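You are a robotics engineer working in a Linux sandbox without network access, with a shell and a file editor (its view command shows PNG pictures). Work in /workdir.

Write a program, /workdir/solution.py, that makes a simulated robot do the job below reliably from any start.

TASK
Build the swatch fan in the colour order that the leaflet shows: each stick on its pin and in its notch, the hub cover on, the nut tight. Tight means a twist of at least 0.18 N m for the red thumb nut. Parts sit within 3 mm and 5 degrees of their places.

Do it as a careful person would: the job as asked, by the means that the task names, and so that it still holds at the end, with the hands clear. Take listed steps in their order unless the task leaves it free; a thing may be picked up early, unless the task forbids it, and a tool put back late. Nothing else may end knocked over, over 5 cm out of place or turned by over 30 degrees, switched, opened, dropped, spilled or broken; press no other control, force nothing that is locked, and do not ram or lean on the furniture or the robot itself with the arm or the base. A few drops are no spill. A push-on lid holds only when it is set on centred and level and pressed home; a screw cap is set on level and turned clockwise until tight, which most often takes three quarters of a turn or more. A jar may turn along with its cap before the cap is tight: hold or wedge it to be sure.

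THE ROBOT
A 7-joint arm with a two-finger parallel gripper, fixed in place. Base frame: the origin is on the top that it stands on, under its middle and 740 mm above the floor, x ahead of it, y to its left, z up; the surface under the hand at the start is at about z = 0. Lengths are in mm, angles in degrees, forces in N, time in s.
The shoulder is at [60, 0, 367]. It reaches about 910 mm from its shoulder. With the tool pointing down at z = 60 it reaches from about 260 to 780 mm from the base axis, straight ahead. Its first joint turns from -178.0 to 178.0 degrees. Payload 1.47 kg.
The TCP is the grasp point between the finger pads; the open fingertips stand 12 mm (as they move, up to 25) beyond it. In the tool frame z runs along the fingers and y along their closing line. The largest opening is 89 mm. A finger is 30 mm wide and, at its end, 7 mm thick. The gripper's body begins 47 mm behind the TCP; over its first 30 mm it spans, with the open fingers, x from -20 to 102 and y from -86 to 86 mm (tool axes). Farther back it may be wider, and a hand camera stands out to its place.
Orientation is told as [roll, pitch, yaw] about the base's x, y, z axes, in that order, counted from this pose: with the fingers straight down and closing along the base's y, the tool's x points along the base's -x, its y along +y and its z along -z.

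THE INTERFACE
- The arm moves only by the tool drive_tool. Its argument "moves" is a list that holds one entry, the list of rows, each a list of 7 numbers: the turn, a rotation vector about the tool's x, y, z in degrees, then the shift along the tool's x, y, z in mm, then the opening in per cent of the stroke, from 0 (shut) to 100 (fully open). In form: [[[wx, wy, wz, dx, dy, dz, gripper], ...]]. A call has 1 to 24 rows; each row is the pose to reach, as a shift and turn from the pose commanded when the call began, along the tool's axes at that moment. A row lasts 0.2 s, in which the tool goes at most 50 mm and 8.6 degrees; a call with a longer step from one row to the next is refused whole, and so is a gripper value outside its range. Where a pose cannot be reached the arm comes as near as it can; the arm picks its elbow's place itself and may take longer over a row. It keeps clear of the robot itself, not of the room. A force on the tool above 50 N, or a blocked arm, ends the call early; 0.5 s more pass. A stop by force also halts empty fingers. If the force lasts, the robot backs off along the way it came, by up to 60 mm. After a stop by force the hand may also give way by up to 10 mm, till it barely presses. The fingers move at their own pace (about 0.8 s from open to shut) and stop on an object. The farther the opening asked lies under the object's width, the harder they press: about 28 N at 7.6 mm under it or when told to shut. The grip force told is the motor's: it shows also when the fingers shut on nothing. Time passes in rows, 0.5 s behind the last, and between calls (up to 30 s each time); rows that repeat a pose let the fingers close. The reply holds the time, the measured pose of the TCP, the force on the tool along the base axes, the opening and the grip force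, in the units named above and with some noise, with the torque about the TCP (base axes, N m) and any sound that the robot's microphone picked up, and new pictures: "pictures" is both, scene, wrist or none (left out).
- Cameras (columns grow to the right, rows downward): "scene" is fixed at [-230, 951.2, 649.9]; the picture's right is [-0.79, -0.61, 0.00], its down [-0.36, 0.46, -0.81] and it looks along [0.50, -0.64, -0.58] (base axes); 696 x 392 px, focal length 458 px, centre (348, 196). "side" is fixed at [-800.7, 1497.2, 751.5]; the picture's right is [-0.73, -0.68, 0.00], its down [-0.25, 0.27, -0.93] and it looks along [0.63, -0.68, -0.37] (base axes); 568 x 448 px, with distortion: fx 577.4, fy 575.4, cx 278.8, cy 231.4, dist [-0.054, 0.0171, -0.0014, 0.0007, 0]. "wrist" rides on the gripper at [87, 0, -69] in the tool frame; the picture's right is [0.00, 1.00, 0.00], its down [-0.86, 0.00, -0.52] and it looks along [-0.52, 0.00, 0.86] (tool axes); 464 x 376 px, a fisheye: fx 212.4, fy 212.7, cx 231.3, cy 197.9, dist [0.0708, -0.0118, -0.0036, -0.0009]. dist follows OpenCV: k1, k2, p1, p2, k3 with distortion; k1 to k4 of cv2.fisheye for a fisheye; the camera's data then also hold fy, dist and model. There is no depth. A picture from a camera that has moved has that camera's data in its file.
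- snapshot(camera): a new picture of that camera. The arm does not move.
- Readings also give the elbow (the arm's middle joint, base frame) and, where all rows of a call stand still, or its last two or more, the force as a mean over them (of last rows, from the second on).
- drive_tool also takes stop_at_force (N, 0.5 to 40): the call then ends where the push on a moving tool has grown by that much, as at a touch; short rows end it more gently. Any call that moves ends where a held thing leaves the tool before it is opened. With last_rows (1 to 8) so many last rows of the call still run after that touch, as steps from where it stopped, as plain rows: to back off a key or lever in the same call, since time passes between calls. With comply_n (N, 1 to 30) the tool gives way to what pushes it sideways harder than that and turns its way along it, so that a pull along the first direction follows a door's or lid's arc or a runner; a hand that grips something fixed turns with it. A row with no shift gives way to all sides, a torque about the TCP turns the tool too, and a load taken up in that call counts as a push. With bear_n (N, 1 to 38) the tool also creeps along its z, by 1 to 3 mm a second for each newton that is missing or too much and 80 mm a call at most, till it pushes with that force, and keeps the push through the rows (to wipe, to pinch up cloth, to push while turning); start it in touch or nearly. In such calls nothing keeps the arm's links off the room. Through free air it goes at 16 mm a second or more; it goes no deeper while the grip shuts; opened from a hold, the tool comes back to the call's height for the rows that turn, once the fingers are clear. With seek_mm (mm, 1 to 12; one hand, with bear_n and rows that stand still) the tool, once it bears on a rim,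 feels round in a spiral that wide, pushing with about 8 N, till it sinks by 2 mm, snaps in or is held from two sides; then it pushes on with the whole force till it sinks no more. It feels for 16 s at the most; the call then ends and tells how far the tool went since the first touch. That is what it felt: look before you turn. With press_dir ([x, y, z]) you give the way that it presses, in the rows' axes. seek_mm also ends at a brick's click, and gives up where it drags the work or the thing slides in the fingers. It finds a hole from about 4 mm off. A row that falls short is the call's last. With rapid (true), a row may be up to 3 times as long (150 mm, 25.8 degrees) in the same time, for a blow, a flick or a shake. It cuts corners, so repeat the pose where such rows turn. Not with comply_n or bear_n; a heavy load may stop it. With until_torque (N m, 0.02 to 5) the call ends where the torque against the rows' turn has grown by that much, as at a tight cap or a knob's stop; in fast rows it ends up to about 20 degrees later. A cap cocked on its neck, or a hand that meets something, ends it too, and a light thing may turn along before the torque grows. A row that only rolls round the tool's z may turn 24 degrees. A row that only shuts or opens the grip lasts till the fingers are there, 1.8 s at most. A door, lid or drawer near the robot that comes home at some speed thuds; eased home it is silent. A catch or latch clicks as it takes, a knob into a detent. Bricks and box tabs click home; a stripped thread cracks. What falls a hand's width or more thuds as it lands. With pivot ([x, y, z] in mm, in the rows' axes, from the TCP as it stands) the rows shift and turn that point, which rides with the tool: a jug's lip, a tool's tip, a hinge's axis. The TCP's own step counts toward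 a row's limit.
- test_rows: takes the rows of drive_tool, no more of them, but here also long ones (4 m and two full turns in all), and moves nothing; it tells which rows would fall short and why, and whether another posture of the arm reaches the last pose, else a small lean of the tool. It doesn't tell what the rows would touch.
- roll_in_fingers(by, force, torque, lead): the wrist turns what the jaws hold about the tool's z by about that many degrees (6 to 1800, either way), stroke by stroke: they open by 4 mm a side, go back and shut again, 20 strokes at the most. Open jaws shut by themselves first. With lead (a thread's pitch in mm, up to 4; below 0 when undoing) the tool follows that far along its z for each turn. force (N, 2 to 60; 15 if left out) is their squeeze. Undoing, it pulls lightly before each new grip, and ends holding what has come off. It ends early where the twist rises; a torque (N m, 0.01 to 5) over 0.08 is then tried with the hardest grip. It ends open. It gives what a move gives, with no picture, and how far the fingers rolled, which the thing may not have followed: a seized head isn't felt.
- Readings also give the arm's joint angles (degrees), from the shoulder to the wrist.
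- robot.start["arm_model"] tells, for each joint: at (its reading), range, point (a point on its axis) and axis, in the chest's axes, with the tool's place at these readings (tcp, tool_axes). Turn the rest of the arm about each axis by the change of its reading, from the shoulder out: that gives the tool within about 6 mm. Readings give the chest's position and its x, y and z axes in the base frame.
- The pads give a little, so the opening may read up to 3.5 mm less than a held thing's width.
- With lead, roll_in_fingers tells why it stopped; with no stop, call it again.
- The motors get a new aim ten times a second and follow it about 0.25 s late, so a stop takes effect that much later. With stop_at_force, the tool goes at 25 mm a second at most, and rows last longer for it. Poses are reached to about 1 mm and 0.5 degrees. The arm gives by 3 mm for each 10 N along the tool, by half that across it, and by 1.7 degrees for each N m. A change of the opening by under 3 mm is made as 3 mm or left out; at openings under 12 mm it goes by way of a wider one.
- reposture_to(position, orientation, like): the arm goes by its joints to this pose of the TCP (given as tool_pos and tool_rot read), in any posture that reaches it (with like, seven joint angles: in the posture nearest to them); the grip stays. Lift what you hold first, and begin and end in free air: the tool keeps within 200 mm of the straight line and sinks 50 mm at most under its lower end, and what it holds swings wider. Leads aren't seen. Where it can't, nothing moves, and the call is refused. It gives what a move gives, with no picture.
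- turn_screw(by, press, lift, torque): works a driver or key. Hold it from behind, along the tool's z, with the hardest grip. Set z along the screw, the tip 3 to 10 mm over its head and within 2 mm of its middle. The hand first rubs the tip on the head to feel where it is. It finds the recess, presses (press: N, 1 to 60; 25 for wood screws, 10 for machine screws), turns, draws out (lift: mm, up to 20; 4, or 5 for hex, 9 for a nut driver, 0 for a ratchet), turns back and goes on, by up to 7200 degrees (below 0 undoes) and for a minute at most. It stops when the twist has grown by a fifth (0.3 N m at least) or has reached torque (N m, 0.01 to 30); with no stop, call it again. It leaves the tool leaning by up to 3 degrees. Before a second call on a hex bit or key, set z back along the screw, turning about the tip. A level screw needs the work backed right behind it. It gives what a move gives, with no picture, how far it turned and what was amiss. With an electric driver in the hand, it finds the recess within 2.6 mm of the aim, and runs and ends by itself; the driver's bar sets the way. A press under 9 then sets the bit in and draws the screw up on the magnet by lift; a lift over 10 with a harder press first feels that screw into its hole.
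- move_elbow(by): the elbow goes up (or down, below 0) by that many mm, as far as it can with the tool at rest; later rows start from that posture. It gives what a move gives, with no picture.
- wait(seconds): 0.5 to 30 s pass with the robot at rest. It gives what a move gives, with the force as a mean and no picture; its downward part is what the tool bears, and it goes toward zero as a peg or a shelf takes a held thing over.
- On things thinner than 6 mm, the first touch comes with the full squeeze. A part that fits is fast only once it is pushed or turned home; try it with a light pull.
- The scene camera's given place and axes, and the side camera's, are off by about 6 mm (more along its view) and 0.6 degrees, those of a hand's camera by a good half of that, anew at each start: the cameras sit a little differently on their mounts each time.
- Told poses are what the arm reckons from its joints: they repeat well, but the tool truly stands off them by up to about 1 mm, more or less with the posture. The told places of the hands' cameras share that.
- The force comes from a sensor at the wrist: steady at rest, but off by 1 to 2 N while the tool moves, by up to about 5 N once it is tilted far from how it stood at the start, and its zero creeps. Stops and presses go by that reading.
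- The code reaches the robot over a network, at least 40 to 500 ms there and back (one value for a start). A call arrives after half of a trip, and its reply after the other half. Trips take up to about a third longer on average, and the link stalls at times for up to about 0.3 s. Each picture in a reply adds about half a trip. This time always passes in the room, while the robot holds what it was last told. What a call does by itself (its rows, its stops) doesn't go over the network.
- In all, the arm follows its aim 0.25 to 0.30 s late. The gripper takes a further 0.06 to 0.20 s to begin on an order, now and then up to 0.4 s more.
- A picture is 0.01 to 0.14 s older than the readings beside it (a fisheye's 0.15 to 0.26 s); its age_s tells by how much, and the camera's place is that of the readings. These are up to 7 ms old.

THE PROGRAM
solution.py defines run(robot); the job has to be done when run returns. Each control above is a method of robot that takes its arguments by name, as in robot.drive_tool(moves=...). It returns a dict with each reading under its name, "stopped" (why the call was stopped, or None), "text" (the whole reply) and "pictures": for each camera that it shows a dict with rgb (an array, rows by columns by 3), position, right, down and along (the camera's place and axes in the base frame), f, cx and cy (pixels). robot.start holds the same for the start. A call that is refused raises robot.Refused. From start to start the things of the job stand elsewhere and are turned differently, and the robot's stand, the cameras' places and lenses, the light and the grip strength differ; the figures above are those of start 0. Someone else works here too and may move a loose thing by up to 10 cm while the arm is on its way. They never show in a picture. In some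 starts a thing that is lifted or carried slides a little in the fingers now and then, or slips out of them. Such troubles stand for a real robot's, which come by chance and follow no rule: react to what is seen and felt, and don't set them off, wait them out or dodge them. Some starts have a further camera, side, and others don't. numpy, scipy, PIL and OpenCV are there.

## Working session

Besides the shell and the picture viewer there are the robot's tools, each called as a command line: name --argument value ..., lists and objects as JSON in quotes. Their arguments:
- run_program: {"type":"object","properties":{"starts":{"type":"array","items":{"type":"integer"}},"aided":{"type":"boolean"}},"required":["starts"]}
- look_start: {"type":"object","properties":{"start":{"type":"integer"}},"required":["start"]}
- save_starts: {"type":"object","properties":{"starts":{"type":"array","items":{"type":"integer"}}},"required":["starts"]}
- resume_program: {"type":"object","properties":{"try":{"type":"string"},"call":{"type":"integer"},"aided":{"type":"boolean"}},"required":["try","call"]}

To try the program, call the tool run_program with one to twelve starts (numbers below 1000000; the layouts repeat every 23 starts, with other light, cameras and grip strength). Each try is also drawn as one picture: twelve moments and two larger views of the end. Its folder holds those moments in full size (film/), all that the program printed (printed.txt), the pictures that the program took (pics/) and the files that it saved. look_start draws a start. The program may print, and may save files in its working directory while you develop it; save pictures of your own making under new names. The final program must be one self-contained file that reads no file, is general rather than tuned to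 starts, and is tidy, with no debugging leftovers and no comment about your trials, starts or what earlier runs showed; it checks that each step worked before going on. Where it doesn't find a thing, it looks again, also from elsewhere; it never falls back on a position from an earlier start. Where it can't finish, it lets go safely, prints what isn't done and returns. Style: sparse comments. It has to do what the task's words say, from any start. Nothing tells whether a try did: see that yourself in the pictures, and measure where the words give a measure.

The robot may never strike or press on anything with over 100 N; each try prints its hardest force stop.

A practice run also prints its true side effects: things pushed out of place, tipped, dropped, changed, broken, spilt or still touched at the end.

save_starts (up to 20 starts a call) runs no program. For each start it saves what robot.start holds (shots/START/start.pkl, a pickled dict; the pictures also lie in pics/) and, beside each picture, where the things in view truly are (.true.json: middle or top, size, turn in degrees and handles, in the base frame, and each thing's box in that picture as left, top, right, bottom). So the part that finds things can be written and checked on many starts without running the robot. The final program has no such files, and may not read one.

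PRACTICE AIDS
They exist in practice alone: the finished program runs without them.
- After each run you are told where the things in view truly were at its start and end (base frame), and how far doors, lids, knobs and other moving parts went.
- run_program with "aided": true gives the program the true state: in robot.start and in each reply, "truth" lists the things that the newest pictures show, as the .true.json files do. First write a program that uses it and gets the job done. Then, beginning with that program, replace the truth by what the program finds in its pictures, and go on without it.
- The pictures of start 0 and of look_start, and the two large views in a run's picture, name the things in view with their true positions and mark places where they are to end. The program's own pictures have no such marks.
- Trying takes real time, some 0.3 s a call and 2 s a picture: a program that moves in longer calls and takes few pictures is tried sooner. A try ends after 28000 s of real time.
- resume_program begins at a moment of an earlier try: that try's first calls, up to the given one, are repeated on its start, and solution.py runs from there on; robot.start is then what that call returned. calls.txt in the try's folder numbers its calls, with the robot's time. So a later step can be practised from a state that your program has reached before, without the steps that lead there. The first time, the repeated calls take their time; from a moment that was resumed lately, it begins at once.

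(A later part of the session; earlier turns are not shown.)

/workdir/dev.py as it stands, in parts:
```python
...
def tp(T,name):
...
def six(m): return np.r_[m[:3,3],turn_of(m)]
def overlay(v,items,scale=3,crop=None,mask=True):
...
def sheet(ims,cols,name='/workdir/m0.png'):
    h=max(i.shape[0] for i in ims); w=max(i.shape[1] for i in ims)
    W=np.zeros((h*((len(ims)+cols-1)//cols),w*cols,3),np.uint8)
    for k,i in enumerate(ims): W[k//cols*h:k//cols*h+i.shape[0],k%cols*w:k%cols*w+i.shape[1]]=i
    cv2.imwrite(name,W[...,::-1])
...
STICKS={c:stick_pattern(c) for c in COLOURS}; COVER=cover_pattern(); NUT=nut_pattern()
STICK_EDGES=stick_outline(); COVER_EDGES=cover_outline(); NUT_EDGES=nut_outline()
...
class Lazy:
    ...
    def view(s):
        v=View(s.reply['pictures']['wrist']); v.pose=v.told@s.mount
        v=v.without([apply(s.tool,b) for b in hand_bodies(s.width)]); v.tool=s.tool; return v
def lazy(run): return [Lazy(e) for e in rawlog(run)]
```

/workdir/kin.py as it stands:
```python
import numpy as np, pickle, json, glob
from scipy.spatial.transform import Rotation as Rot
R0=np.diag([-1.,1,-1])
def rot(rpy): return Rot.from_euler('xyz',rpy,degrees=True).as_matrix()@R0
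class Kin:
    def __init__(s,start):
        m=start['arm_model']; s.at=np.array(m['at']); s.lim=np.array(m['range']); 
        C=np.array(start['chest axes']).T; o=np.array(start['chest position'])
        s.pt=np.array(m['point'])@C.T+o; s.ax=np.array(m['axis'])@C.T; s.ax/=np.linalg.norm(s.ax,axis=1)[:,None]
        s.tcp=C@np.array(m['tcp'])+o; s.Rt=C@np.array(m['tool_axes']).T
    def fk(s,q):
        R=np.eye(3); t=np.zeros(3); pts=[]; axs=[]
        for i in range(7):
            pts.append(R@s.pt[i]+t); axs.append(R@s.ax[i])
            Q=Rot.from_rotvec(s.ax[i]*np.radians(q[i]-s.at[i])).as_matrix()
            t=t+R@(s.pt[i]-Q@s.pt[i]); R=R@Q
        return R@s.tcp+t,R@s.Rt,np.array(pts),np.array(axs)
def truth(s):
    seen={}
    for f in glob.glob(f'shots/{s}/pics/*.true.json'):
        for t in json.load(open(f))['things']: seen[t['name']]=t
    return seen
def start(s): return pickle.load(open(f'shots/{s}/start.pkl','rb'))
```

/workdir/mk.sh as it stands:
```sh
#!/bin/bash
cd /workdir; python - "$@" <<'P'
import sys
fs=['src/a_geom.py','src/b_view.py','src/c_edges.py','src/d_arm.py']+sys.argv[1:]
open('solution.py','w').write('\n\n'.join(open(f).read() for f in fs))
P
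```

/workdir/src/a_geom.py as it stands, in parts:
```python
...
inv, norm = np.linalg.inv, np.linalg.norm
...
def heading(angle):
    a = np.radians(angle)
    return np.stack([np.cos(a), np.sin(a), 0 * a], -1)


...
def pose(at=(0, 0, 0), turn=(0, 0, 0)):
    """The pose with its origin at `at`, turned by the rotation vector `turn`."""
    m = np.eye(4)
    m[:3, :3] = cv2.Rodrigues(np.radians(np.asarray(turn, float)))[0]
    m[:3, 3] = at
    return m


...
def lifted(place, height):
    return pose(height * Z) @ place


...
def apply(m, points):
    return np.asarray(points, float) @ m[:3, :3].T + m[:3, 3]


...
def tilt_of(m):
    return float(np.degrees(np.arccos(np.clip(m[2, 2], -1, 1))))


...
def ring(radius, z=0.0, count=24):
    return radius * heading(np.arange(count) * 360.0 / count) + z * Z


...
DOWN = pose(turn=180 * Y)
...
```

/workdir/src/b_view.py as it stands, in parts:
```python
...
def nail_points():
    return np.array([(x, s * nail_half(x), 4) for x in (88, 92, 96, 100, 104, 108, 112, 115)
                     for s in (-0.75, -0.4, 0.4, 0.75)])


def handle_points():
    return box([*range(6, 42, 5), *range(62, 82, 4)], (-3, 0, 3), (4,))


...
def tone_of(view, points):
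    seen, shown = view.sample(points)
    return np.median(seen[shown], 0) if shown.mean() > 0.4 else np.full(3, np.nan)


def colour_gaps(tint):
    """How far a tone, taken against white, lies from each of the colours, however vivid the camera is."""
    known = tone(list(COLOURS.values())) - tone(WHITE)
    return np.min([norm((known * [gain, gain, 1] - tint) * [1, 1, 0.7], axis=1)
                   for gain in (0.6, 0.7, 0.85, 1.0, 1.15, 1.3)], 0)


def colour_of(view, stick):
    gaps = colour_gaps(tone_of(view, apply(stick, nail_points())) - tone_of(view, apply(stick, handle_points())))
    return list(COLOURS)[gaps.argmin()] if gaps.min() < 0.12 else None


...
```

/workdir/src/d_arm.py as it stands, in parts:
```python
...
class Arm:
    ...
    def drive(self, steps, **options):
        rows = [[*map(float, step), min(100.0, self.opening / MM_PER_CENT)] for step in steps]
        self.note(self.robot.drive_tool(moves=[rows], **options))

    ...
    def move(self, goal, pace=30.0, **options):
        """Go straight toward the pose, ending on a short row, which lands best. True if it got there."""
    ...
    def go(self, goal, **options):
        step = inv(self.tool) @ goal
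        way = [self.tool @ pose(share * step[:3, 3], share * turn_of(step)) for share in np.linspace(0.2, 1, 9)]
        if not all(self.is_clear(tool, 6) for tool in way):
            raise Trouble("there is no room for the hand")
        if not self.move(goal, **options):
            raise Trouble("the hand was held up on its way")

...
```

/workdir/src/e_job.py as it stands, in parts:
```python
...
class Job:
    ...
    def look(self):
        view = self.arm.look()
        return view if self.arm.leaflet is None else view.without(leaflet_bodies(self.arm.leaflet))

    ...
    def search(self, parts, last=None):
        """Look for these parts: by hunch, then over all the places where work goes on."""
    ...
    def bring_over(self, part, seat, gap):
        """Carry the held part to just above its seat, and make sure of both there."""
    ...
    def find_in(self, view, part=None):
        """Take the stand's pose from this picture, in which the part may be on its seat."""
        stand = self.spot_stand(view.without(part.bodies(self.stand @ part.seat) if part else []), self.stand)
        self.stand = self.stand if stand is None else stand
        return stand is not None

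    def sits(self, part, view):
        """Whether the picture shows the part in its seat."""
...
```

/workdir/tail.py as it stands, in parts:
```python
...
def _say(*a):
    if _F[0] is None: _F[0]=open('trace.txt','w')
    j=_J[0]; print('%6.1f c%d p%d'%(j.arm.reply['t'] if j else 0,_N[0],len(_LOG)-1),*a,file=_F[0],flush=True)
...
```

```bash
cd /workdir && sed -n '168,218p;665,706p' runs/022_start18/trace.txt | cut -c1-190; python - <<'E'
from dev import *
L=lazy('022_start18')
print(L[55].truth['brown swatch stick'], L[55].tag)
ims=[]
for i in (54,55,56,57):
    v=L[i].view(); t=L[55].truth['brown swatch stick']
    pl=lifted(tp(L[55].truth,'brown swatch stick'),14)
    ims.append(overlay(v,[(STICK_EDGES,pl)],2))
sheet(ims,2)
E
```

```text
 361.1 c183 p53 travel [386.0, 126.0, 92.0] lean 0 [22, 10, -1, 154, 1, 16, -157]
 362.3 c184 p54 spot brown stick None
 362.3 c184 p54 hunches [[247.6, 352.6, 14.0, 0.0, 0.0, -87.0], [284.4, 131.7, 14.0, 0.0, 0.0, -2.6], [139.2, 428.8, 14.0, 0.0, 0.0, 16.1], [288.8, 374.3, 14.0, -0.0, -0.0, -97.5]]
 367.4 c185 p54 travel [251.0, 283.0, 170.0] lean 0 [53, -7, 3, 155, 1, 32, -38]
 372.4 c187 p55 travel [355.0, 128.0, 170.0] lean 0 [26, -11, -3, 158, -1, 33, -154]
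 373.6 c188 p56 spot brown stick [284.7, 130.6, 13.9, -0.0, 0.1, -2.4]
 375.4 c189 p56 travel [385.0, 127.0, 92.0] lean 0 [21, 10, 1, 154, 0, 17, -156]
 376.6 c190 p57 spot brown stick None
 376.6 c190 p57 hunches [[247.6, 352.6, 14.0, 0.0, 0.0, -87.0], [283.6, 131.3, 14.0, 0.0, 0.0, -2.6], [139.2, 428.8, 14.0, 0.0, 0.0, 16.1], [288.8, 374.3, 14.0, -0.0, -0.0, -97.5]]
 381.5 c191 p57 travel [251.0, 283.0, 170.0] lean 0 [53, -7, 3, 154, 0, 33, -37]
 386.6 c193 p58 travel [354.0, 128.0, 170.0] lean 0 [25, -11, -1, 158, -1, 33, -153]
 387.8 c194 p59 spot brown stick [284.9, 130.3, 13.2, -0.1, -0.3, -2.2]
 389.6 c195 p59 travel [385.0, 126.0, 92.0] lean 0 [23, 10, -2, 154, 0, 16, -157]
 390.9 c196 p60 spot brown stick None
 390.9 c196 p60 hunches [[283.6, 131.3, 14.0, 0.0, 0.0, -2.6], [247.6, 352.6, 14.0, 0.0, 0.0, -87.0], [139.2, 428.8, 14.0, 0.0, 0.0, 16.1], [288.8, 374.3, 14.0, -0.0, -0.0, -97.5]]
 394.0 c197 p60 travel [353.0, 128.0, 170.0] lean 0 [24, -11, 0, 159, -1, 32, -153]
 395.2 c198 p61 spot brown stick [284.8, 130.5, 13.1, 0.0, -0.1, -2.3]
 397.0 c199 p61 travel [385.0, 126.0, 92.0] lean 0 [23, 10, -1, 154, 0, 16, -156]
 398.2 c200 p62 spot brown stick None
 398.2 c200 p62 hunches [[283.6, 131.3, 14.0, 0.0, 0.0, -2.6], [275.8, 387.5, 14.0, -0.0, -0.0, -129.0], [139.2, 428.8, 14.0, 0.0, 0.0, 16.1], [247.6, 352.6, 14.0, 0.0, 0.0, -87.0]]
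 401.3 c201 p62 travel [354.0, 128.0, 170.0] lean 0 [24, -11, 0, 159, 0, 32, -153]
 402.6 c202 p63 spot brown stick [284.9, 130.5, 14.5, -0.1, 0.3, -2.3]
 402.6 c202 p63 !! pick Trouble the brown stick did not stay where it was seen [353.8, 128.2, 169.9, -0.2, 0.0, -2.8] [23.7, -10.9, -0.1, 158.6, -0.4, 32.4, -153.3] []
 408.2 c203 p63 travel [170.0, 347.0, 138.0] lean 0 [58, 3, 14, 151, -2, 27, 68]
 409.4 c204 p64 spot_stand [189.1, 349.3, -0.4, -0.0, -0.0, -84.1] 0.96
 409.4 c204 p64 fit sits 1.00 [-0.1, 0.4, 0.2, 0.1, 0.1, 0.3]
 409.4 c204 p64 sits red stick True
 409.4 c204 p64 fit sits 0.97 [-0.0, 0.4, 0.1, -0.1, -0.1, 0.2]
 409.4 c204 p64 sits orange stick True
 409.4 c204 p64 fit sits 1.00 [-0.1, 0.6, -0.2, -0.0, 0.1, 0.2]
 409.4 c204 p64 sits yellow stick True
 409.4 c204 p64 fit sits 1.00 [-0.2, 0.5, -0.0, 0.0, 0.0, 0.2]
 409.4 c204 p64 sits green stick True
 409.4 c204 p64 fit sits 1.00 [0.1, 0.5, -0.0, -0.0, -0.0, -0.2]
 409.4 c204 p64 sits teal stick True
 409.4 c204 p64 fit sits 1.00 [-0.0, 3.9, 0.3, -0.0, 0.0, -3.1]
 409.4 c204 p64 sits blue stick False
 409.4 c204 p64 fit sits 1.00 [-0.0, 0.3, -0.0, 0.0, -0.0, -0.0]
 409.4 c204 p64 sits purple stick True
 409.4 c204 p64 fit sits 0.99 [-0.1, 0.1, 0.0, -0.0, -0.0, 0.0]
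 409.4 c204 p64 sits pink stick True
 414.4 c205 p64 travel [296.0, 344.0, 78.0] lean 0 [52, 21, 4, 139, -4, 20, -119]
 415.7 c206 p65 spot_stand [190.0, 349.8, -0.2, -0.2, -0.0, -84.1] 0.97
 415.7 c206 p65 fit sits 0.95 [1.1, 4.0, -0.2, 0.0, 1.0, -3.1]
 415.7 c206 p65 sits blue stick False
 422.4 c207 p65 travel [285.0, 363.0, 78.0] lean 0 [61, 22, -2, 137, 2, 20, 163]
 423.7 c208 p66 spot_stand [189.4, 349.6, -0.4, -0.1, 0.0, -84.1] 0.83
 423.7 c208 p66 fit sits 1.00 [-0.8, 6.3, 0.2, -0.0, 0.1, -4.5]
 423.7 c208 p66 sits blue stick False
 429.1 c209 p66 travel [283.0, 325.0, 78.0] lean 0 [55, 18, 0, 144, 0, 17, -51]
 430.4 c210 p67 spot_stand [189.8, 349.1, -0.5, -0.1, -0.1, -84.2] 0.86
 950.6 c420 p170 fit size_up 0.65 [0.7, 0.3, 3.0, -0.1, -2.0, -0.4]
 950.6 c420 p170 fit size_up 0.86 [-2.0, 0.3, -2.4, -0.2, -3.9, -0.3]
 950.6 c420 p170 fit size_up 0.86 [-1.6, 0.3, 1.8, -0.1, -4.2, -0.3]
 950.6 c420 p170 fit size_up 0.65 [-3.7, 0.3, -1.2, -0.1, -1.7, -0.4]
 950.6 c420 p170 fit size_up 0.65 [-3.0, 0.3, 2.5, -0.1, -2.2, -0.4]
 950.6 c420 p170 fit size_up 0.86 [1.9, 0.3, -2.2, -0.2, -3.8, -0.3]
 950.6 c420 p170 fit size_up 0.77 [1.0, 0.4, 3.4, -0.2, 3.2, -0.4]
 950.6 c420 p170 fit size_up 0.59 [-3.7, 0.3, -0.5, -0.2, -0.4, -0.4]
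 950.6 c420 p170 fit size_up 0.61 [-3.7, 0.2, 2.8, -0.1, -1.2, -0.4]
 950.6 c420 p170 fit size_up 0.65 [2.7, 0.4, -2.8, 0.0, -5.2, -0.2]
 950.6 c420 p170 fit size_up 0.65 [-1.6, 0.3, 0.6, -0.3, 1.8, -0.6]
 950.6 c420 p170 fit size_up 0.57 [-2.3, 0.2, 3.7, -0.2, 0.7, -0.5]
 950.6 c420 p170 spot_stand [189.5, 349.7, 0.1, 0.1, -0.1, -84.2] 0.71
 954.1 c422 p171 fit size_up 0.95 [-0.4, -0.1, 0.3, 0.1, 0.0, -0.1]
 954.1 c422 p171 spot_stand [189.8, 349.2, -0.4, -0.2, -0.1, -84.1] 0.99
 956.9 c424 p171 lower 7.3 F=[-1.2, 0.4, -0.3]
 956.9 c424 p171 !! install Trouble the brown stick would not go down [239.7, 271.3, 48.5, 0.1, 0.4, -57.1] [54.6, 18.1, 1.5, 156.7, -0.3, 5.2, -66.6] []
 959.7 c426 p171 recover done
 961.3 c427 p171 travel [190.0, 350.0, 108.0] lean 1 [70, 10, 0, 149, 2, 20, -55]
 962.5 c428 p172 fit size_up 0.85 [0.2, 0.1, -0.1, -0.0, -0.1, 0.0]
 962.5 c428 p172 spot_stand [189.6, 349.3, -0.2, 0.1, 0.0, -84.2] 0.78
 965.8 c430 p173 fit size_up 0.95 [-0.3, -0.2, 0.2, -0.2, 0.1, -0.1]
 965.8 c430 p173 spot_stand [189.8, 349.0, -0.3, -0.2, -0.1, -84.0] 0.99
 967.1 c431 p173 move SHORT [2.1, 0.5, -1.5, 0.2, 0.1, -0.0] [56.0, 18.0, 1.0, 157.0, 4.0, 5.0, -71.0]
 967.1 c431 p173 !! lower Trouble the hand was held up on its way [240.9, 271.4, 50.6, 0.3, 0.6, -57.0] [56.0, 17.6, 0.9, 156.8, 4.5, 5.4, -70.7] [[214.3, 311.3, 21.8, 85.9, 158.1, -0.3]]
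 968.5 c432 p173 move SHORT [-3.3, -1.2, 2.3, 0.1, -0.3, 0.1] [57.0, 13.0, -0.0, 158.0, 4.0, 9.0, -70.0]
 969.9 c433 p173 recover done
 972.1 c434 p173 travel [190.0, 348.0, 108.0] lean 1 [70, 10, 0, 150, 1, 20, -54]
 974.1 c435 p174 fit size_up 0.89 [0.1, 0.1, -0.1, -0.1, -0.1, 0.1]
 974.1 c435 p174 spot_stand [189.9, 348.8, -0.0, 0.2, -0.0, -84.0] 0.74
 977.4 c437 p175 fit size_up 1.00 [-0.0, -0.1, 0.1, -0.3, 0.0, 0.1]
 977.4 c437 p175 spot_stand [190.7, 347.4, -0.4, -0.2, -0.1, -83.8] 0.99
 980.2 c439 p175 lower 6.2 F=[-2.6, 3.3, -1.3]
 981.8 c440 p175 grip 17.0 -> 16.4 G=0.0 F=[-1.7, 5.3, -1.4]
 984.7 c442 p176 spot_stand [191.0, 345.3, -0.5, -0.1, -0.0, -83.8] 0.96
 984.7 c442 p176 fit sits 0.95 [-1.4, 0.6, 2.7, -0.4, 2.3, -0.2]
 984.7 c442 p176 sits brown stick False
 986.0 c443 p176 travel [249.0, 255.0, 79.0] lean 0 [55, 10, -1, 160, 1, 11, -70]
 987.3 c444 p177 spot_stand [190.9, 345.2, -0.1, -0.0, -0.0, -83.8] 0.96
 987.3 c444 p177 fit sits 0.81 [-1.1, 0.5, 0.8, 0.3, -0.5, 0.0]
 987.3 c444 p177 sits brown stick True
 988.8 c445 p177 install ===== brown stick
{'name': 'brown swatch stick', 'centre': [342.0, 129.0, 17.0], 'size': [125.0, 18.0, 6.0], 'yaw': -2.0, 'tilt': 0, 'foot_top_z': [14.0, 20.0]} look_from
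```

View /workdir/m0.png

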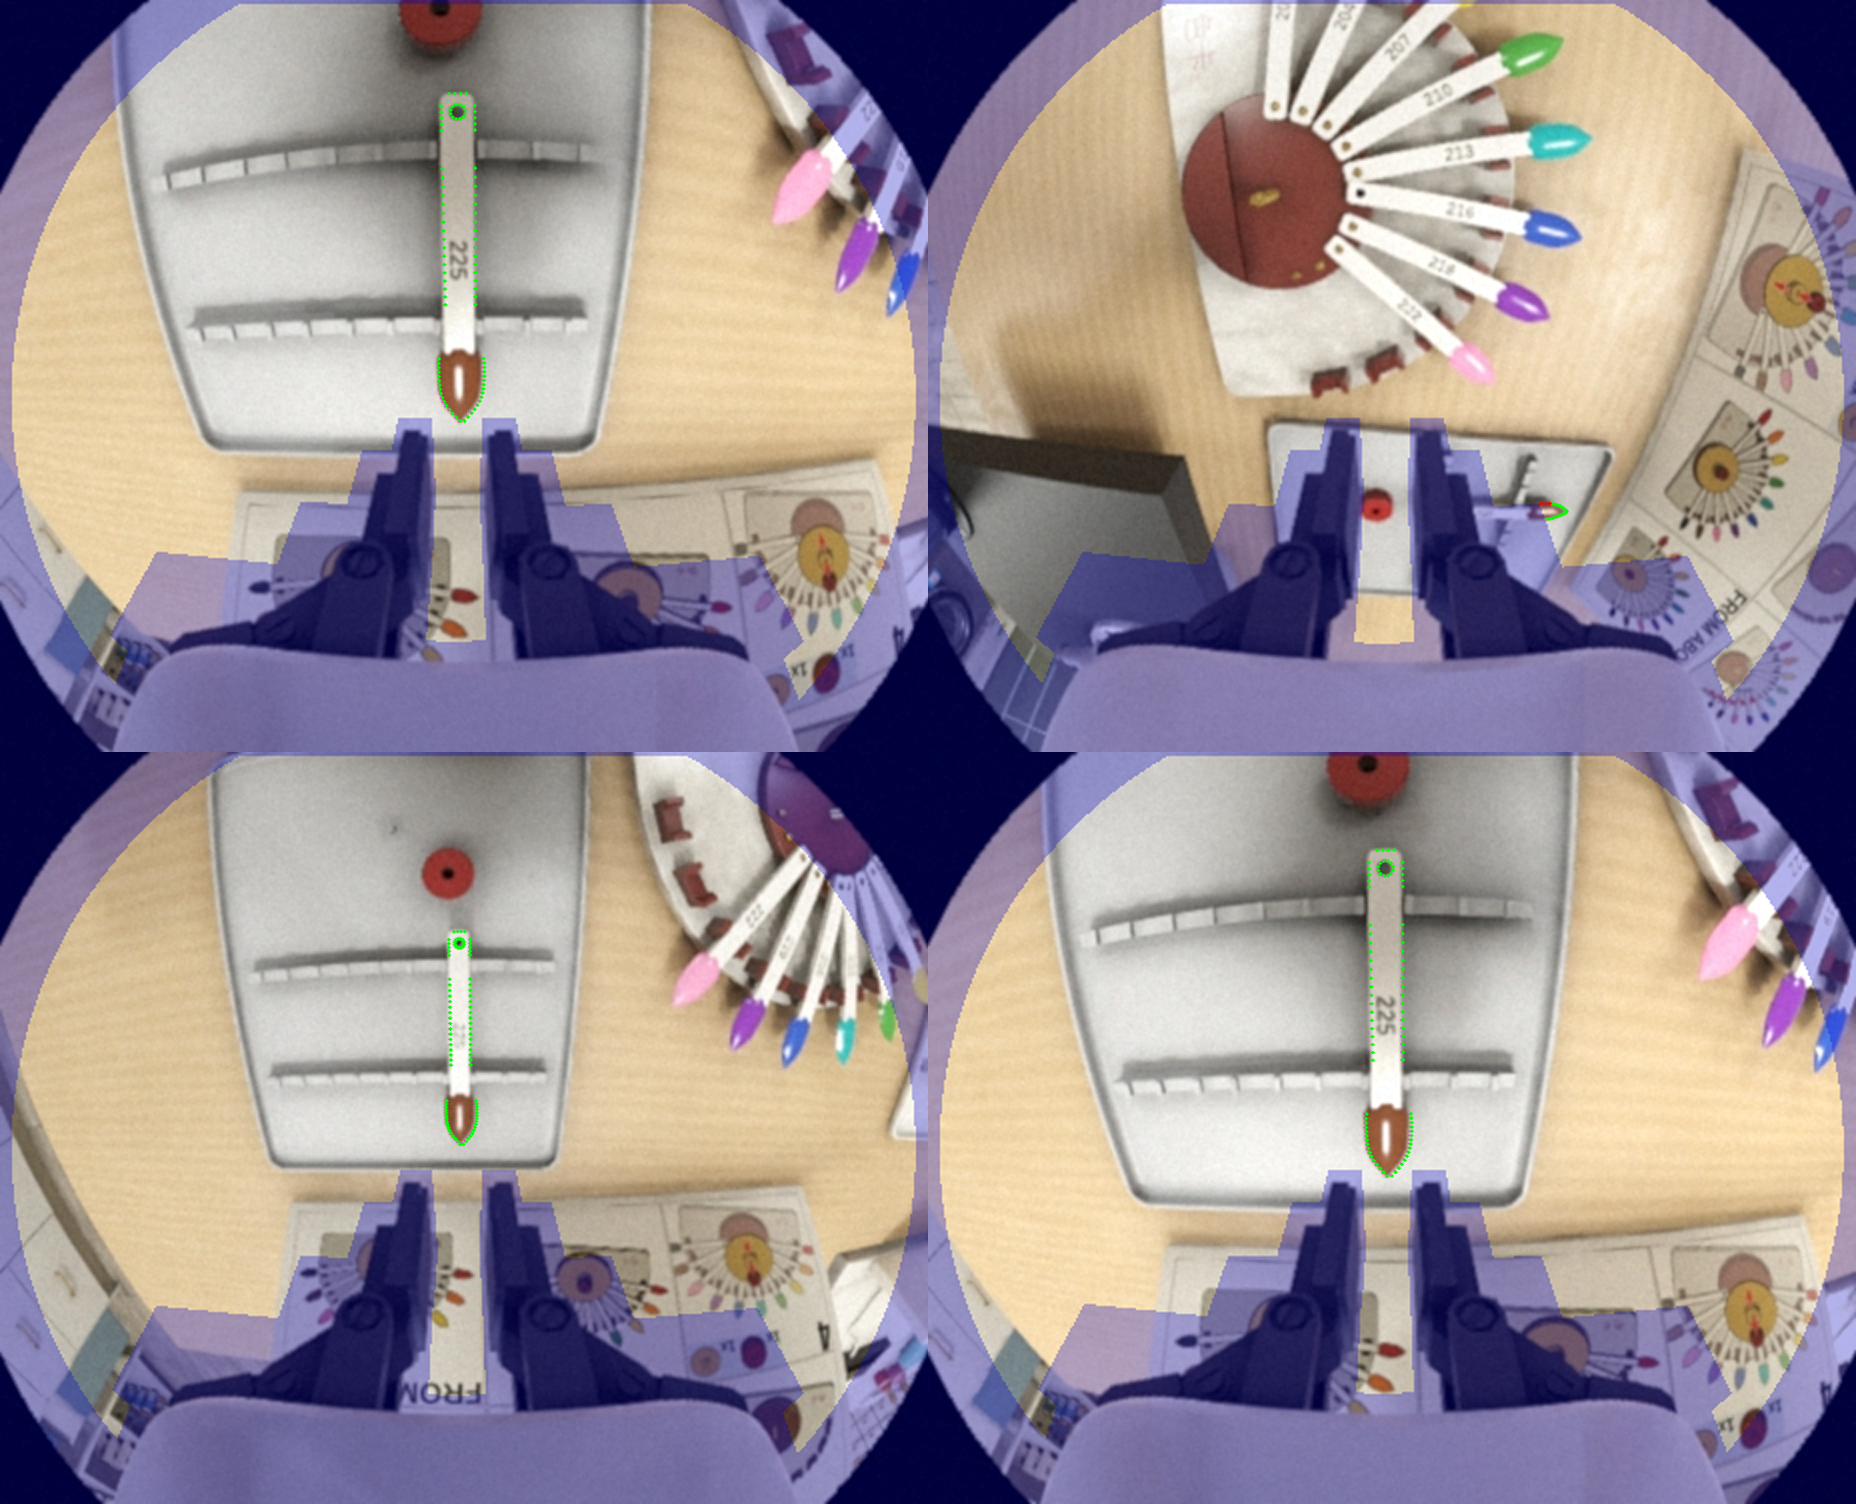

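```bash
cd /workdir && python - <<'E'
from dev import *
L=lazy('022_start18')
for i in (54,56,57):
    v=L[i].view(); pl=lifted(tp(L[55].truth,'brown swatch stick'),14)
    r=STICKS['brown'].search(v,14,apply(pl,STICKS['brown'].eye),150)[:3]
    print([(round(s,2),six(p).round(0).tolist(),colour_of(v,p)) for s,p in r], colour_gaps(tone_of(v, apply(pl, nail_points())) - tone_of(v, apply(pl, handle_points()))))
E
cat > t12.py <<'E'
from dev import *
import re
rows=[]
for d in sorted(glob.glob('runs/02[012]_start*')):
    run=d[5:]; L=lazy(run); tr=open(d+'/trace.txt').read().split('\n')
    for i,l in enumerate(tr):
        m=re.match(r'\s*([\d.]+) c\d+ p(\d+) lower (\S+) F=(.*)',l)
        if not m: continue
        v=L[int(m[2])]
        if v.tag!='size_up' or abs(v.width-10.8)>1: continue
        j=v.reply['joint angles']; F=eval(m[4])
        rows.append((abs(j[5]),float(m[3]),norm(F[:2]),j[2],j[3],tilt_of(v.tool@DOWN),run,m[1]))
A=np.array([r[:6] for r in rows])
for lo,hi in ((0,8),(8,14),(14,20),(20,30),(30,45),(45,60),(60,99)):
    s=A[(A[:,0]>=lo)&(A[:,0]<hi)]
    if len(s): print(lo,hi,len(s),'frac>1.4: %.2f  >3: %.2f  F %.2f'%((s[:,1]>1.4).mean(),(s[:,1]>3).mean(),s[:,2].mean()))
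for r in sorted(rows):
    if r[1]>3: print(np.round(r[:6],1),r[6:])
E
timeout 550 python t12.py
```

```text
[(0.83, [284.0, 130.0, 14.0, 0.0, 0.0, -2.0], 'orange'), (0.77, [484.0, 103.0, 14.0, 0.0, 0.0, 167.0], 'orange'), (0.77, [322.0, 50.0, 14.0, 0.0, 0.0, 130.0], 'red')] [0.15 0.05 0.16 0.28 0.33 0.27 0.21 0.13 0.06 0.2 ]
[(0.95, [284.0, 131.0, 14.0, 0.0, 0.0, -2.0], 'brown'), (0.74, [484.0, 105.0, 14.0, 0.0, 0.0, 168.0], 'orange'), (0.64, [550.0, 312.0, 14.0, -0.0, -0.0, -115.0], 'pink')] [0.18 0.07 0.15 0.25 0.29 0.24 0.2  0.13 0.03 0.15]
[(0.84, [284.0, 129.0, 14.0, 0.0, 0.0, -2.0], 'orange'), (0.76, [319.0, 49.0, 14.0, 0.0, 0.0, 129.0], 'red'), (0.76, [319.0, 49.0, 14.0, 0.0, 0.0, 129.0], 'red')] [0.16 0.05 0.15 0.28 0.32 0.27 0.21 0.12 0.06 0.2 ]
0 8 44 frac>1.4: 0.43  >3: 0.30  F 0.54
8 14 52 frac>1.4: 0.27  >3: 0.06  F 0.44
14 20 78 frac>1.4: 0.21  >3: 0.04  F 0.45
20 30 70 frac>1.4: 0.21  >3: 0.10  F 0.42
30 45 7 frac>1.4: 0.43  >3: 0.43  F 0.29
[  1.    5.1   0.4 -15.9 133.6  19.3] ('022_start22', '304.0')
[  1.5   4.8   0.7 -15.8 133.8  18.9] ('022_start22', '294.0')
[  1.8   3.1   0.7   9.  150.1   7.6] ('021_start7', '298.6')
[  4.2   3.3   0.6  -2.1 160.1   0.8] ('022_start20', '432.2')
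[  5.    4.8   0.5   0.9 158.3   0.4] ('022_start15', '337.7')
[  5.1   6.2   4.2   0.9 157.5   0.9] ('022_start18', '980.2')
[  5.1   7.3   1.3   2.  157.4   0.9] ('022_start18', '956.9')
[  5.2   5.    0.5  -0.6 158.2   0.4] ('022_start15', '359.2')
[  5.3   4.1   0.2   0.  158.3   0.2] ('022_start15', '347.9')
[  5.4   3.1   0.6   0.3 159.6   0.5] ('022_start20', '443.6')
[  5.7   8.9   0.1  -1.9 157.    1.7] ('022_start8', '541.9')
[  6.5   8.2   0.3  -5.3 155.8   4.8] ('022_start8', '552.0')
[  6.9   6.    0.1  -6.  156.7   3. ] ('022_start8', '531.9')
[  8.5   3.3   0.8   1.  156.1   1. ] ('022_start17', '315.5')
[  8.5   3.4   0.4  -0.2 156.    1.1] ('022_start17', '305.3')
[ 10.8   4.5   0.9 -22.7 144.1  18. ] ('022_start22', '283.5')
[ 15.2   3.7   0.4   1.1 140.9   0.3] ('022_start20', '932.8')
[ 15.8   3.1   0.4   0.6 138.    0.4] ('021_start5', '212.8')
[ 16.8   3.2   0.9  -0.9 136.5   0.9] ('022_start20', '3162.1')
[ 21.    3.1   0.   -8.3 127.9   1.1] ('022_start20', '104.6')
[ 21.6   3.7   0.4   0.7 142.6   6.8] ('021_start5', '112.4')
[ 22.2   3.3   0.2   1.9 142.    7. ] ('021_start5', '125.5')
[ 26.5   5.9   0.9   2.  123.2  13.8] ('021_start4', '296.3')
[ 26.5   6.4   0.9   2.4 123.2  13.9] ('021_start4', '286.6')
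[ 27.9   5.    0.4   2.6 122.7  14.1] ('021_start4', '276.8')
[ 29.9   9.4   0.7  -2.  115.3   1.9] ('022_start11', '540.1')
[ 33.5   6.    0.1   2.4 116.6  13.4] ('021_start5', '366.3')
[ 33.6   5.4   0.7   2.5 116.3  13.5] ('021_start5', '354.8')
[ 34.9   5.    0.5   2.3 115.8  13.8] ('021_start5', '343.2')
```

```bash
cd /workdir && sed -n '648,664p' runs/022_start18/trace.txt | cut -c1-190; cat > x1.py <<'E'
def _put(self, stick):
    k=self.parts.index(stick); arm=self.arm
    self.bring_over(stick, stick.seat, 12)
    off=(1.7 if k<8 else 0)*heading(k*80.0)
    place=self.stand@stick.seat@pose(off)
    goal=place@inv(self.held)
    res=lambda: np.round(apply(inv(self.stand@stick.seat),(arm.tool@self.held)[:3,3]),2).tolist()
    arm.go(lifted(goal,8)); r0=res()
    arm.move(lifted(goal,-3),pace=1.6,stop_at_force=3); r1=res(); t0=arm.reply['t']
    down=(-arm.tool[2,:3]).tolist()
    if k%2==0:
        arm.drive([np.zeros(6)]*2,bear_n=4,seek_mm=2.5,press_dir=down)
    else:
        pts=np.vstack([ring(0.9,0,8),ring(1.8,0,14),[(0,0,0)]*2])@arm.tool[:3,:3]
        arm.drive([np.r_[0,0,0,p] for p in pts],bear_n=3,press_dir=down)
    _say('EXP',k,'seek' if k%2==0 else 'wiggle',np.round(off,1).tolist(),r0,r1,res(),'dt %.1f'%(arm.reply['t']-t0),arm.reply['contact_force'],np.round(arm.joints).tolist(),arm.reply['stopped'])
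Job.put_stick=_put
def _confirm(self,part):
    v=self.look(); self.find_in(v,part); self.sits(part,v)
    _say('EXP truth',[(t['centre'],t['yaw'],t['tilt']) for t in self.arm.reply['truth'] if t['name'] in (part.colour+' swatch stick','swatch stand')]); 
    if part is self.parts[9]: raise SystemExit
    return True
Job.confirm=_confirm
_run2=run
def run(robot):
    try: _run2(robot)
    except SystemExit: pass
E
./mk.sh src/e_job.py tail.py x1.py
```

```text
 918.5 c404 p164 spot brown stick None
 918.5 c404 p164 hunches [[283.6, 130.7, 14.0, 0.0, 0.0, -2.2], [276.1, 387.5, 14.0, -0.0, -0.0, -129.4]]
 922.6 c405 p164 travel [354.0, 128.0, 170.0] lean 0 [24, -11, 0, 159, 0, 32, -154]
 923.8 c406 p165 spot brown stick [285.2, 130.5, 12.4, -0.0, -0.5, -2.3]
 925.7 c407 p165 travel [385.0, 127.0, 92.0] lean 0 [22, 10, -1, 154, 1, 16, -157]
 927.0 c408 p166 spot brown stick None
 927.0 c408 p166 hunches [[283.6, 130.7, 14.0, 0.0, 0.0, -2.2], [276.1, 387.5, 14.0, -0.0, -0.0, -129.4]]
 930.8 c409 p166 travel [353.0, 128.0, 171.0] lean 0 [23, -11, 0, 159, 0, 32, -154]
 932.0 c410 p167 spot brown stick [285.0, 130.5, 12.7, 0.1, -0.3, -2.4]
 933.9 c411 p167 travel [385.0, 126.0, 91.0] lean 0 [22, 10, 0, 154, 1, 16, -157]
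 935.1 c412 p168 spot brown stick [292.3, 130.4, 10.2, -0.1, 3.0, -2.3]
 938.7 c414 p169 fit pick 0.66 [-0.0, -0.0, 3.9, -0.2, 0.1, -0.0]
 943.2 c416 p169 grip 0 -> 10.8 G=27.5 F=[-1.2, -0.1, 0.3]
 946.3 c418 p169 pick brown stick held [-43.2, -0.4, -18.2, -0.0, 3.2, 0.5]
 949.4 c419 p169 travel [189.0, 349.0, 107.0] lean 3 [72, 11, -1, 147, -6, 24, -47]
 950.6 c420 p170 fit size_up 0.65 [0.0, 0.3, -0.8, -0.1, -1.6, -0.4]
 950.6 c420 p170 fit size_up 0.65 [0.0, 0.3, -0.8, -0.1, -1.6, -0.4]
```

run_program --starts '[15,8]' --aided true

```text
start 15: the program ran to its end; ended at 445 s after 226 calls; force stops 0; side effects: none; picture: runs/023_start15/film.png
truly, at the start (base frame, mm): swatch stand middle [231.0, 351.0, 27.0], turned -95.0 degrees; blue swatch stick middle [330.0, 693.0, 17.0], turned 1.0 degrees; red swatch stick middle [331.0, 659.0, 17.0], turned 1.0 degrees; black swatch stick middle [332.0, 625.0, 17.0], turned 1.0 degrees; yellow swatch stick middle [332.0, 591.0, 17.0], turned 1.0 degrees; pink swatch stick middle [333.0, 557.0, 17.0], turned 1.0 degrees; hub cover middle [213.0, 623.0, 12.0], turned -89.0 degrees; green swatch stick middle [313.0, 153.0, 17.0], turned -1.0 degrees; brown swatch stick middle [312.0, 119.0, 17.0], turned -1.0 degrees; orange swatch stick middle [312.0, 85.0, 17.0], turned -1.0 degrees; purple swatch stick middle [312.0, 51.0, 17.0], turned -1.0 degrees; teal swatch stick middle [311.0, 17.0, 17.0], turned -1.0 degrees; red thumb nut middle [196.0, 139.0, 11.0], turned -110.0 degrees; grey swatch tray middle [269.0, 85.0, 9.0], turned -91.0 degrees; swatch fan leaflet middle [568.0, 178.0, 133.0], turned -93.0 degrees
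truly, at the end (base frame, mm): swatch stand middle [230.0, 350.0, 27.0], turned -95.0 degrees; blue swatch stick middle [294.0, 328.0, 25.0], turned -14.0 degrees; red swatch stick middle [220.0, 451.0, 25.0], turned 76.0 degrees; black swatch stick middle [202.0, 252.0, 25.0], turned -87.0 degrees; yellow swatch stick middle [273.0, 418.0, 25.0], turned 40.0 degrees; pink swatch stick middle [260.0, 275.0, 25.0], turned -50.0 degrees; hub cover middle [213.0, 623.0, 12.0], turned -89.0 degrees; green swatch stick middle [290.0, 391.0, 25.0], turned 22.0 degrees; brown swatch stick middle [234.0, 259.0, 25.0], turned -68.0 degrees; orange swatch stick middle [249.0, 439.0, 25.0], turned 58.0 degrees; purple swatch stick middle [282.0, 299.0, 25.0], turned -32.0 degrees; teal swatch stick middle [297.0, 359.0, 25.0], turned 4.0 degrees; red thumb nut middle [196.0, 139.0, 11.0], turned -110.0 degrees; grey swatch tray middle [269.0, 85.0, 9.0], turned -91.0 degrees; swatch fan leaflet middle [568.0, 178.0, 133.0], turned -93.0 degrees; white swatch tray middle [288.0, 625.0, 9.0], turned -89.0 degrees

start 8: the program ran to its end; ended at 555 s after 265 calls; force stops 0; side effects: none; picture: runs/023_start8/film.png
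truly, at the start (base frame, mm): swatch stand middle [174.0, 369.0, 27.0], turned 11.0 degrees; blue swatch stick middle [338.0, 673.0, 17.0], turned -3.0 degrees; red swatch stick middle [336.0, 639.0, 17.0], turned -3.0 degrees; black swatch stick middle [334.0, 605.0, 17.0], turned -3.0 degrees; yellow swatch stick middle [332.0, 571.0, 17.0], turned -3.0 degrees; pink swatch stick middle [330.0, 537.0, 17.0], turned -3.0 degrees; hub cover middle [216.0, 612.0, 12.0], turned -93.0 degrees; green swatch stick middle [315.0, 163.0, 17.0], turned 6.0 degrees; brown swatch stick middle [318.0, 130.0, 17.0], turned 6.0 degrees; orange swatch stick middle [321.0, 96.0, 17.0], turned 6.0 degrees; purple swatch stick middle [325.0, 62.0, 17.0], turned 6.0 degrees; teal swatch stick middle [328.0, 28.0, 17.0], turned 6.0 degrees; red thumb nut middle [218.0, 129.0, 11.0], turned -24.0 degrees; white swatch tray middle [291.0, 607.0, 9.0], turned -93.0 degrees
truly, at the end (base frame, mm): swatch stand middle [173.0, 368.0, 27.0], turned 11.0 degrees; blue swatch stick middle [176.0, 435.0, 25.0], turned 92.0 degrees; red swatch stick middle [78.0, 331.0, 25.0], turned -178.0 degrees; black swatch stick middle [275.0, 368.0, 25.0], turned 20.0 degrees; yellow swatch stick middle [95.0, 390.0, 25.0], turned 146.0 degrees; pink swatch stick middle [236.0, 418.0, 25.0], turned 56.0 degrees; hub cover middle [216.0, 612.0, 12.0], turned -93.0 degrees; green swatch stick middle [118.0, 414.0, 25.0], turned 127.0 degrees; brown swatch stick middle [259.0, 397.0, 25.0], turned 38.0 degrees; orange swatch stick middle [82.0, 362.0, 25.0], turned 164.0 degrees; purple swatch stick middle [207.0, 432.0, 25.0], turned 74.0 degrees; teal swatch stick middle [145.0, 430.0, 25.0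], turned 110.0 degrees; red thumb nut middle [218.0, 129.0, 11.0], turned -24.0 degrees; white swatch tray middle [291.0, 607.0, 9.0], turned -93.0 degrees; grey swatch tray middle [278.0, 91.0, 9.0], turned -84.0 degrees; swatch fan leaflet middle [561.0, 175.0, 133.0], turned -84.0 degrees
truly, parts that move: pink mailer front wall turns from 90 (shut) to 0 (open) degrees: 0 at the start, 0 to 0 on the way, 0 at the end
!! t=407.4 pick: the brown stick is not where it was
```

```bash
cd /workdir; grep -h EXP runs/023_start15/trace.txt | cut -c1-330; echo;  grep -h EXP runs/023_start8/trace.txt | cut -c1-330; grep -B8 '!!' runs/023_start8/trace.txt | cut -c1-160
```

```text
 115.0 c43 p16 EXP 0 seek [1.7, 0.0, 0.0] [2.02, -0.12, 7.83] [1.91, -0.15, 4.23] [-1.52, -0.12, 0.09] dt 10.7 [-0.7, 0.5, 0.0] [81.0, 33.0, -10.0, 128.0, 18.0, 19.0, 161.0] stopped in row 2: it sank and bears again, or is held from two sides; the commanded pose is now the measured one
 119.1 c46 p17 EXP truth [([230.0, 350.0, 27.0], -95.0, 0), ([222.0, 451.0, 25.0], 75.0, 0)]
 153.1 c63 p21 EXP 1 wiggle [0.3, 1.7, 0.0] [0.14, 2.14, 7.83] [0.51, 0.41, 4.21] [0.18, 0.54, 0.23] dt 5.4 [1.6, -1.7, 2.7] [63.0, 34.0, 4.0, 124.0, -7.0, 27.0, -165.0] None
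 157.4 c66 p22 EXP truth [([230.0, 350.0, 27.0], -95.0, 0), ([250.0, 440.0, 25.0], 58.0, 0)]
 188.1 c83 p26 EXP 2 seek [-1.6, 0.6, 0.0] [-1.85, 0.32, 8.53] [-1.39, 0.21, 4.05] [-0.26, 0.38, 0.37] dt 6.7 [-0.4, -0.2, 0.8] [62.0, 32.0, 1.0, 130.0, 0.0, 18.0, -156.0] stopped in row 2: it sank and bears again, or is held from two sides; the commanded pose is now the measured one
 191.9 c86 p27 EXP truth [([230.0, 350.0, 27.0], -95.0, 0), ([274.0, 418.0, 25.0], 39.0, 0)]
 220.1 c103 p31 EXP 3 wiggle [-0.9, -1.5, 0.0] [-0.76, -1.25, 8.7] [0.3, -0.69, 3.49] [0.3, -0.41, 0.3] dt 5.5 [0.6, 2.6, 2.0] [60.0, 30.0, 0.0, 134.0, 2.0, 15.0, -143.0] None
 223.9 c106 p32 EXP truth [([230.0, 350.0, 27.0], -95.0, 0), ([290.0, 391.0, 25.0], 21.0, 0)]
 258.1 c124 p36 EXP 4 seek [1.3, -1.1, 0.0] [1.55, -0.42, 8.39] [1.32, 0.04, 4.07] [0.18, -0.24, 0.44] dt 8.7 [-0.2, -0.3, 0.7] [55.0, 29.0, 2.0, 135.0, 1.0, 18.0, -128.0] stopped in row 2: it sank and bears again, or is held from two sides; the commanded pose is now the measured one
 262.4 c127 p37 EXP truth [([230.0, 350.0, 27.0], -95.0, 0), ([297.0, 360.0, 25.0], 4.0, 0)]
 293.4 c144 p41 EXP 5 wiggle [1.3, 1.1, 0.0] [1.26, 1.47, 7.54] [1.26, 0.84, 3.96] [0.53, 0.22, 0.47] dt 5.4 [-1.4, -0.5, 1.0] [54.0, 26.0, 1.0, 146.0, -9.0, 4.0, -103.0] None
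 297.3 c147 p42 EXP truth [([230.0, 350.0, 27.0], -95.0, 0), ([295.0, 329.0, 25.0], -14.0, 0)]
 331.4 c164 p46 EXP 6 seek [-0.8, 1.5, 0.0] [-0.67, 1.69, 7.98] [-1.23, 0.68, 4.16] [0.64, 0.42, -1.62] dt 10.4 [-0.9, 0.0, 0.0] [51.0, 24.0, 4.0, 145.0, 21.0, 15.0, -113.0] stopped in row 2: it sank and bears again, or is held from two sides; the commanded pose is now the measured one
 335.3 c167 p47 EXP truth [([230.0, 350.0, 27.0], -95.0, 0), ([282.0, 299.0, 25.0], -33.0, 0)]
 364.2 c184 p51 EXP 7 wiggle [-1.6, -0.6, 0.0] [-1.51, -0.1, 7.78] [-1.72, -0.1, 3.88] [-0.62, -0.2, 0.25] dt 5.4 [1.1, -1.4, 3.4] [57.0, 21.0, -0.0, 153.0, -1.0, 6.0, -72.0] None
 368.5 c187 p52 EXP truth [([230.0, 351.0, 27.0], -95.0, 0), ([260.0, 276.0, 25.0], -51.0, 0)]
 406.2 c204 p56 EXP 8 seek [0.0, -0.0, 0.0] [-0.02, 0.19, 7.45] [0.02, -0.04, 2.73] [0.92, -0.63, -0.08] dt 12.6 [-0.7, 0.0, -0.6] [57.0, 19.0, 1.0, 157.0, -1.0, 4.0, -54.0] stopped in row 2: it sank and bears again, or is held from two sides; the commanded pose is now the measured one
 410.2 c207 p57 EXP truth [([230.0, 350.0, 27.0], -95.0, 0), ([233.0, 259.0, 25.0], -68.0, 0)]
 441.3 c224 p61 EXP 9 wiggle [0.0, -0.0, 0.0] [0.48, -0.45, 7.0] [-0.05, 0.17, -0.22] [-0.05, 0.17, -0.42] dt 5.4 [0.8, -0.8, 2.1] [63.0, 18.0, -2.0, 161.0, -5.0, 1.0, -27.0] None
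 445.2 c227 p62 EXP truth [([230.0, 350.0, 27.0], -95.0, 0), ([202.0, 252.0, 25.0], -87.0, 0)]

 110.3 c44 p16 EXP 0 seek [1.7, 0.0, 0.0] [1.6, 0.62, 7.48] [1.26, -0.17, 1.58] [-1.25, 0.36, -1.4] dt 7.7 [-0.3, 0.0, 0.3] [83.0, 21.0, 0.0, 154.0, -6.0, 5.0, 88.0] stopped in row 2: it sank and bears again, or is held from two sides; the commanded pose is now the measured one
 114.3 c47 p17 EXP truth [([174.0, 369.0, 27.0], 11.0, 0), ([79.0, 332.0, 25.0], -178.0, 0)]
 150.8 c64 p21 EXP 1 wiggle [0.3, 1.7, 0.0] [0.18, 2.38, 8.67] [0.36, 0.53, 1.87] [0.17, 0.71, -0.63] dt 5.4 [0.6, 1.3, 6.4] [84.0, 23.0, -1.0, 150.0, -17.0, 7.0, 116.0] None
 155.3 c67 p22 EXP truth [([174.0, 369.0, 27.0], 11.0, 0), ([82.0, 363.0, 25.0], 164.0, 0)]
 192.9 c84 p26 EXP 2 seek [-1.6, 0.6, 0.0] [-1.91, 0.91, 7.69] [-1.03, -0.37, 2.85] [0.7, 0.66, -0.78] dt 7.6 [0.9, 1.0, 0.0] [82.0, 25.0, 1.0, 145.0, -2.0, 10.0, 118.0] stopped in row 2: it sank and bears again, or is held from two sides; the commanded pose is now the measured one
 196.8 c87 p27 EXP truth [([173.0, 369.0, 27.0], 11.0, 0), ([96.0, 391.0, 25.0], 146.0, 0)]
 233.6 c104 p31 EXP 3 wiggle [-0.9, -1.5, 0.0] [-0.88, -1.15, 8.65] [-0.61, -1.24, 6.2] [-1.77, -1.13, 3.4] dt 5.4 [-1.5, -3.2, 3.8] [77.0, 26.0, 3.0, 140.0, -6.0, 15.0, 137.0] None
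 238.2 c107 p32 EXP truth [([173.0, 369.0, 27.0], 11.0, 0), ([120.0, 414.0, 26.0], 128.0, 3)]
 268.3 c124 p36 EXP 4 seek [1.3, -1.1, 0.0] [1.36, -0.72, 8.05] [0.6, -0.48, 1.56] [0.24, -0.58, -0.94] dt 6.2 [-0.5, 0.4, 0.4] [77.0, 29.0, 1.0, 134.0, -5.0, 19.0, 152.0] stopped in row 2: it sank and bears again, or is held from two sides; the commanded pose is now the measured one
 272.3 c127 p37 EXP truth [([173.0, 369.0, 27.0], 11.0, 0), ([146.0, 430.0, 25.0], 110.0, 0)]
 309.5 c144 p41 EXP 5 wiggle [1.3, 1.1, 0.0] [1.48, 0.97, 7.47] [1.58, 0.16, 2.41] [1.35, 0.18, -0.53] dt 5.4 [0.5, -1.3, 2.9] [75.0, 30.0, -0.0, 134.0, 10.0, 15.0, 154.0] None
 313.6 c147 p42 EXP truth [([173.0, 369.0, 27.0], 11.0, 0), ([176.0, 436.0, 25.0], 92.0, 0)]
 356.1 c165 p46 EXP 6 seek [-0.8, 1.5, 0.0] [-0.43, 1.52, 7.65] [-0.94, 0.98, 3.32] [0.55, 0.44, -0.5] dt 7.5 [-0.1, -1.0, 1.9] [89.0, 32.0, -15.0, 132.0, 24.0, 18.0, 160.0] stopped in row 2: it sank and bears again, or is held from two sides; the commanded pose is now the measured one
 360.0 c168 p47 EXP truth [([173.0, 369.0, 27.0], 11.0, 0), ([208.0, 432.0, 25.0], 73.0, 0)]
 393.3 c185 p51 EXP 7 wiggle [-1.6, -0.6, 0.0] [-1.46, -0.62, 8.81] [-1.05, 0.32, 2.99] [0.49, -0.18, 0.16] dt 5.4 [-0.3, 2.6, 3.1] [60.0, 30.0, 6.0, 134.0, -11.0, 16.0, -159.0] None
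 397.6 c188 p52 EXP truth [([173.0, 369.0, 27.0], 11.0, 0), ([237.0, 418.0, 25.0], 55.0, 0)]
 459.9 c219 p62 EXP 3 wiggle [-0.9, -1.5, 0.0] [-0.82, -1.08, 7.86] [-0.6, -1.14, 3.76] [0.15, -0.35, 1.68] dt 5.4 [-3.0, -0.2, 4.6] [82.0, 26.0, -1.0, 142.0, 8.0, 10.0, 126.0] None
 464.4 c222 p63 EXP truth [([173.0, 368.0, 27.0], 11.0, 0), ([118.0, 414.0, 25.0], 128.0, 0)]
 516.3 c243 p69 EXP 8 seek [0.0, -0.0, 0.0] [1.02, 0.43, 8.07] [0.17, -0.17, -0.53] [0.49, -1.76, -0.78] dt 17.2 [-3.6, -1.1, 1.9] [61.0, 29.0, 3.0, 135.0, -3.0, 16.0, -154.0] None
 520.6 c246 p70 EXP truth [([173.0, 368.0, 27.0], 11.0, 0), ([259.0, 396.0, 25.0], 39.0, 0)]
 550.9 c263 p74 EXP 9 wiggle [0.0, -0.0, 0.0] [-0.23, -0.67, 8.18] [0.61, 0.37, -0.62] [0.71, 0.46, -0.87] dt 5.4 [0.9, -1.0, 3.0] [59.0, 28.0, 1.0, 138.0, -0.0, 14.0, -139.0] None
 554.8 c266 p75 EXP truth [([173.0, 368.0, 27.0], 11.0, 0), ([275.0, 368.0, 25.0], 20.0, 0)]
 397.6 c188 p52 spot_stand [179.7, 335.4, -0.4, 0.0, -0.1, 10.8] 0.99
 397.6 c188 p52 fit sits 1.00 [-0.1, -0.1, -0.5, 0.3, -0.3, -0.6]
 397.6 c188 p52 sits pink stick True
 397.6 c188 p52 EXP truth [([173.0, 369.0, 27.0], 11.0, 0), ([237.0, 418.0, 25.0], 55.0, 0)]
 400.2 c190 p52 install ===== pink stick
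 402.6 c191 p52 travel [361.0, 135.0, 92.0] lean 0 [28, 8, -4, 157, 1, 15, -162]
 404.4 c192 p53 spot brown stick [268.2, 124.4, 9.9, -0.2, 2.6, 5.5]
 407.4 c194 p54 fit pick 0.62 [0.0, 0.3, 4.5, 0.3, 0.2, 0.1]
 407.4 c194 p54 !! pick Trouble the brown stick is not where it was [311.1, 129.0, 51.7, -0.1, -0.0, 5.7] [26.2, 13.8, -0.1, 164.8, -4.4, 1.4, -155.2] []
```

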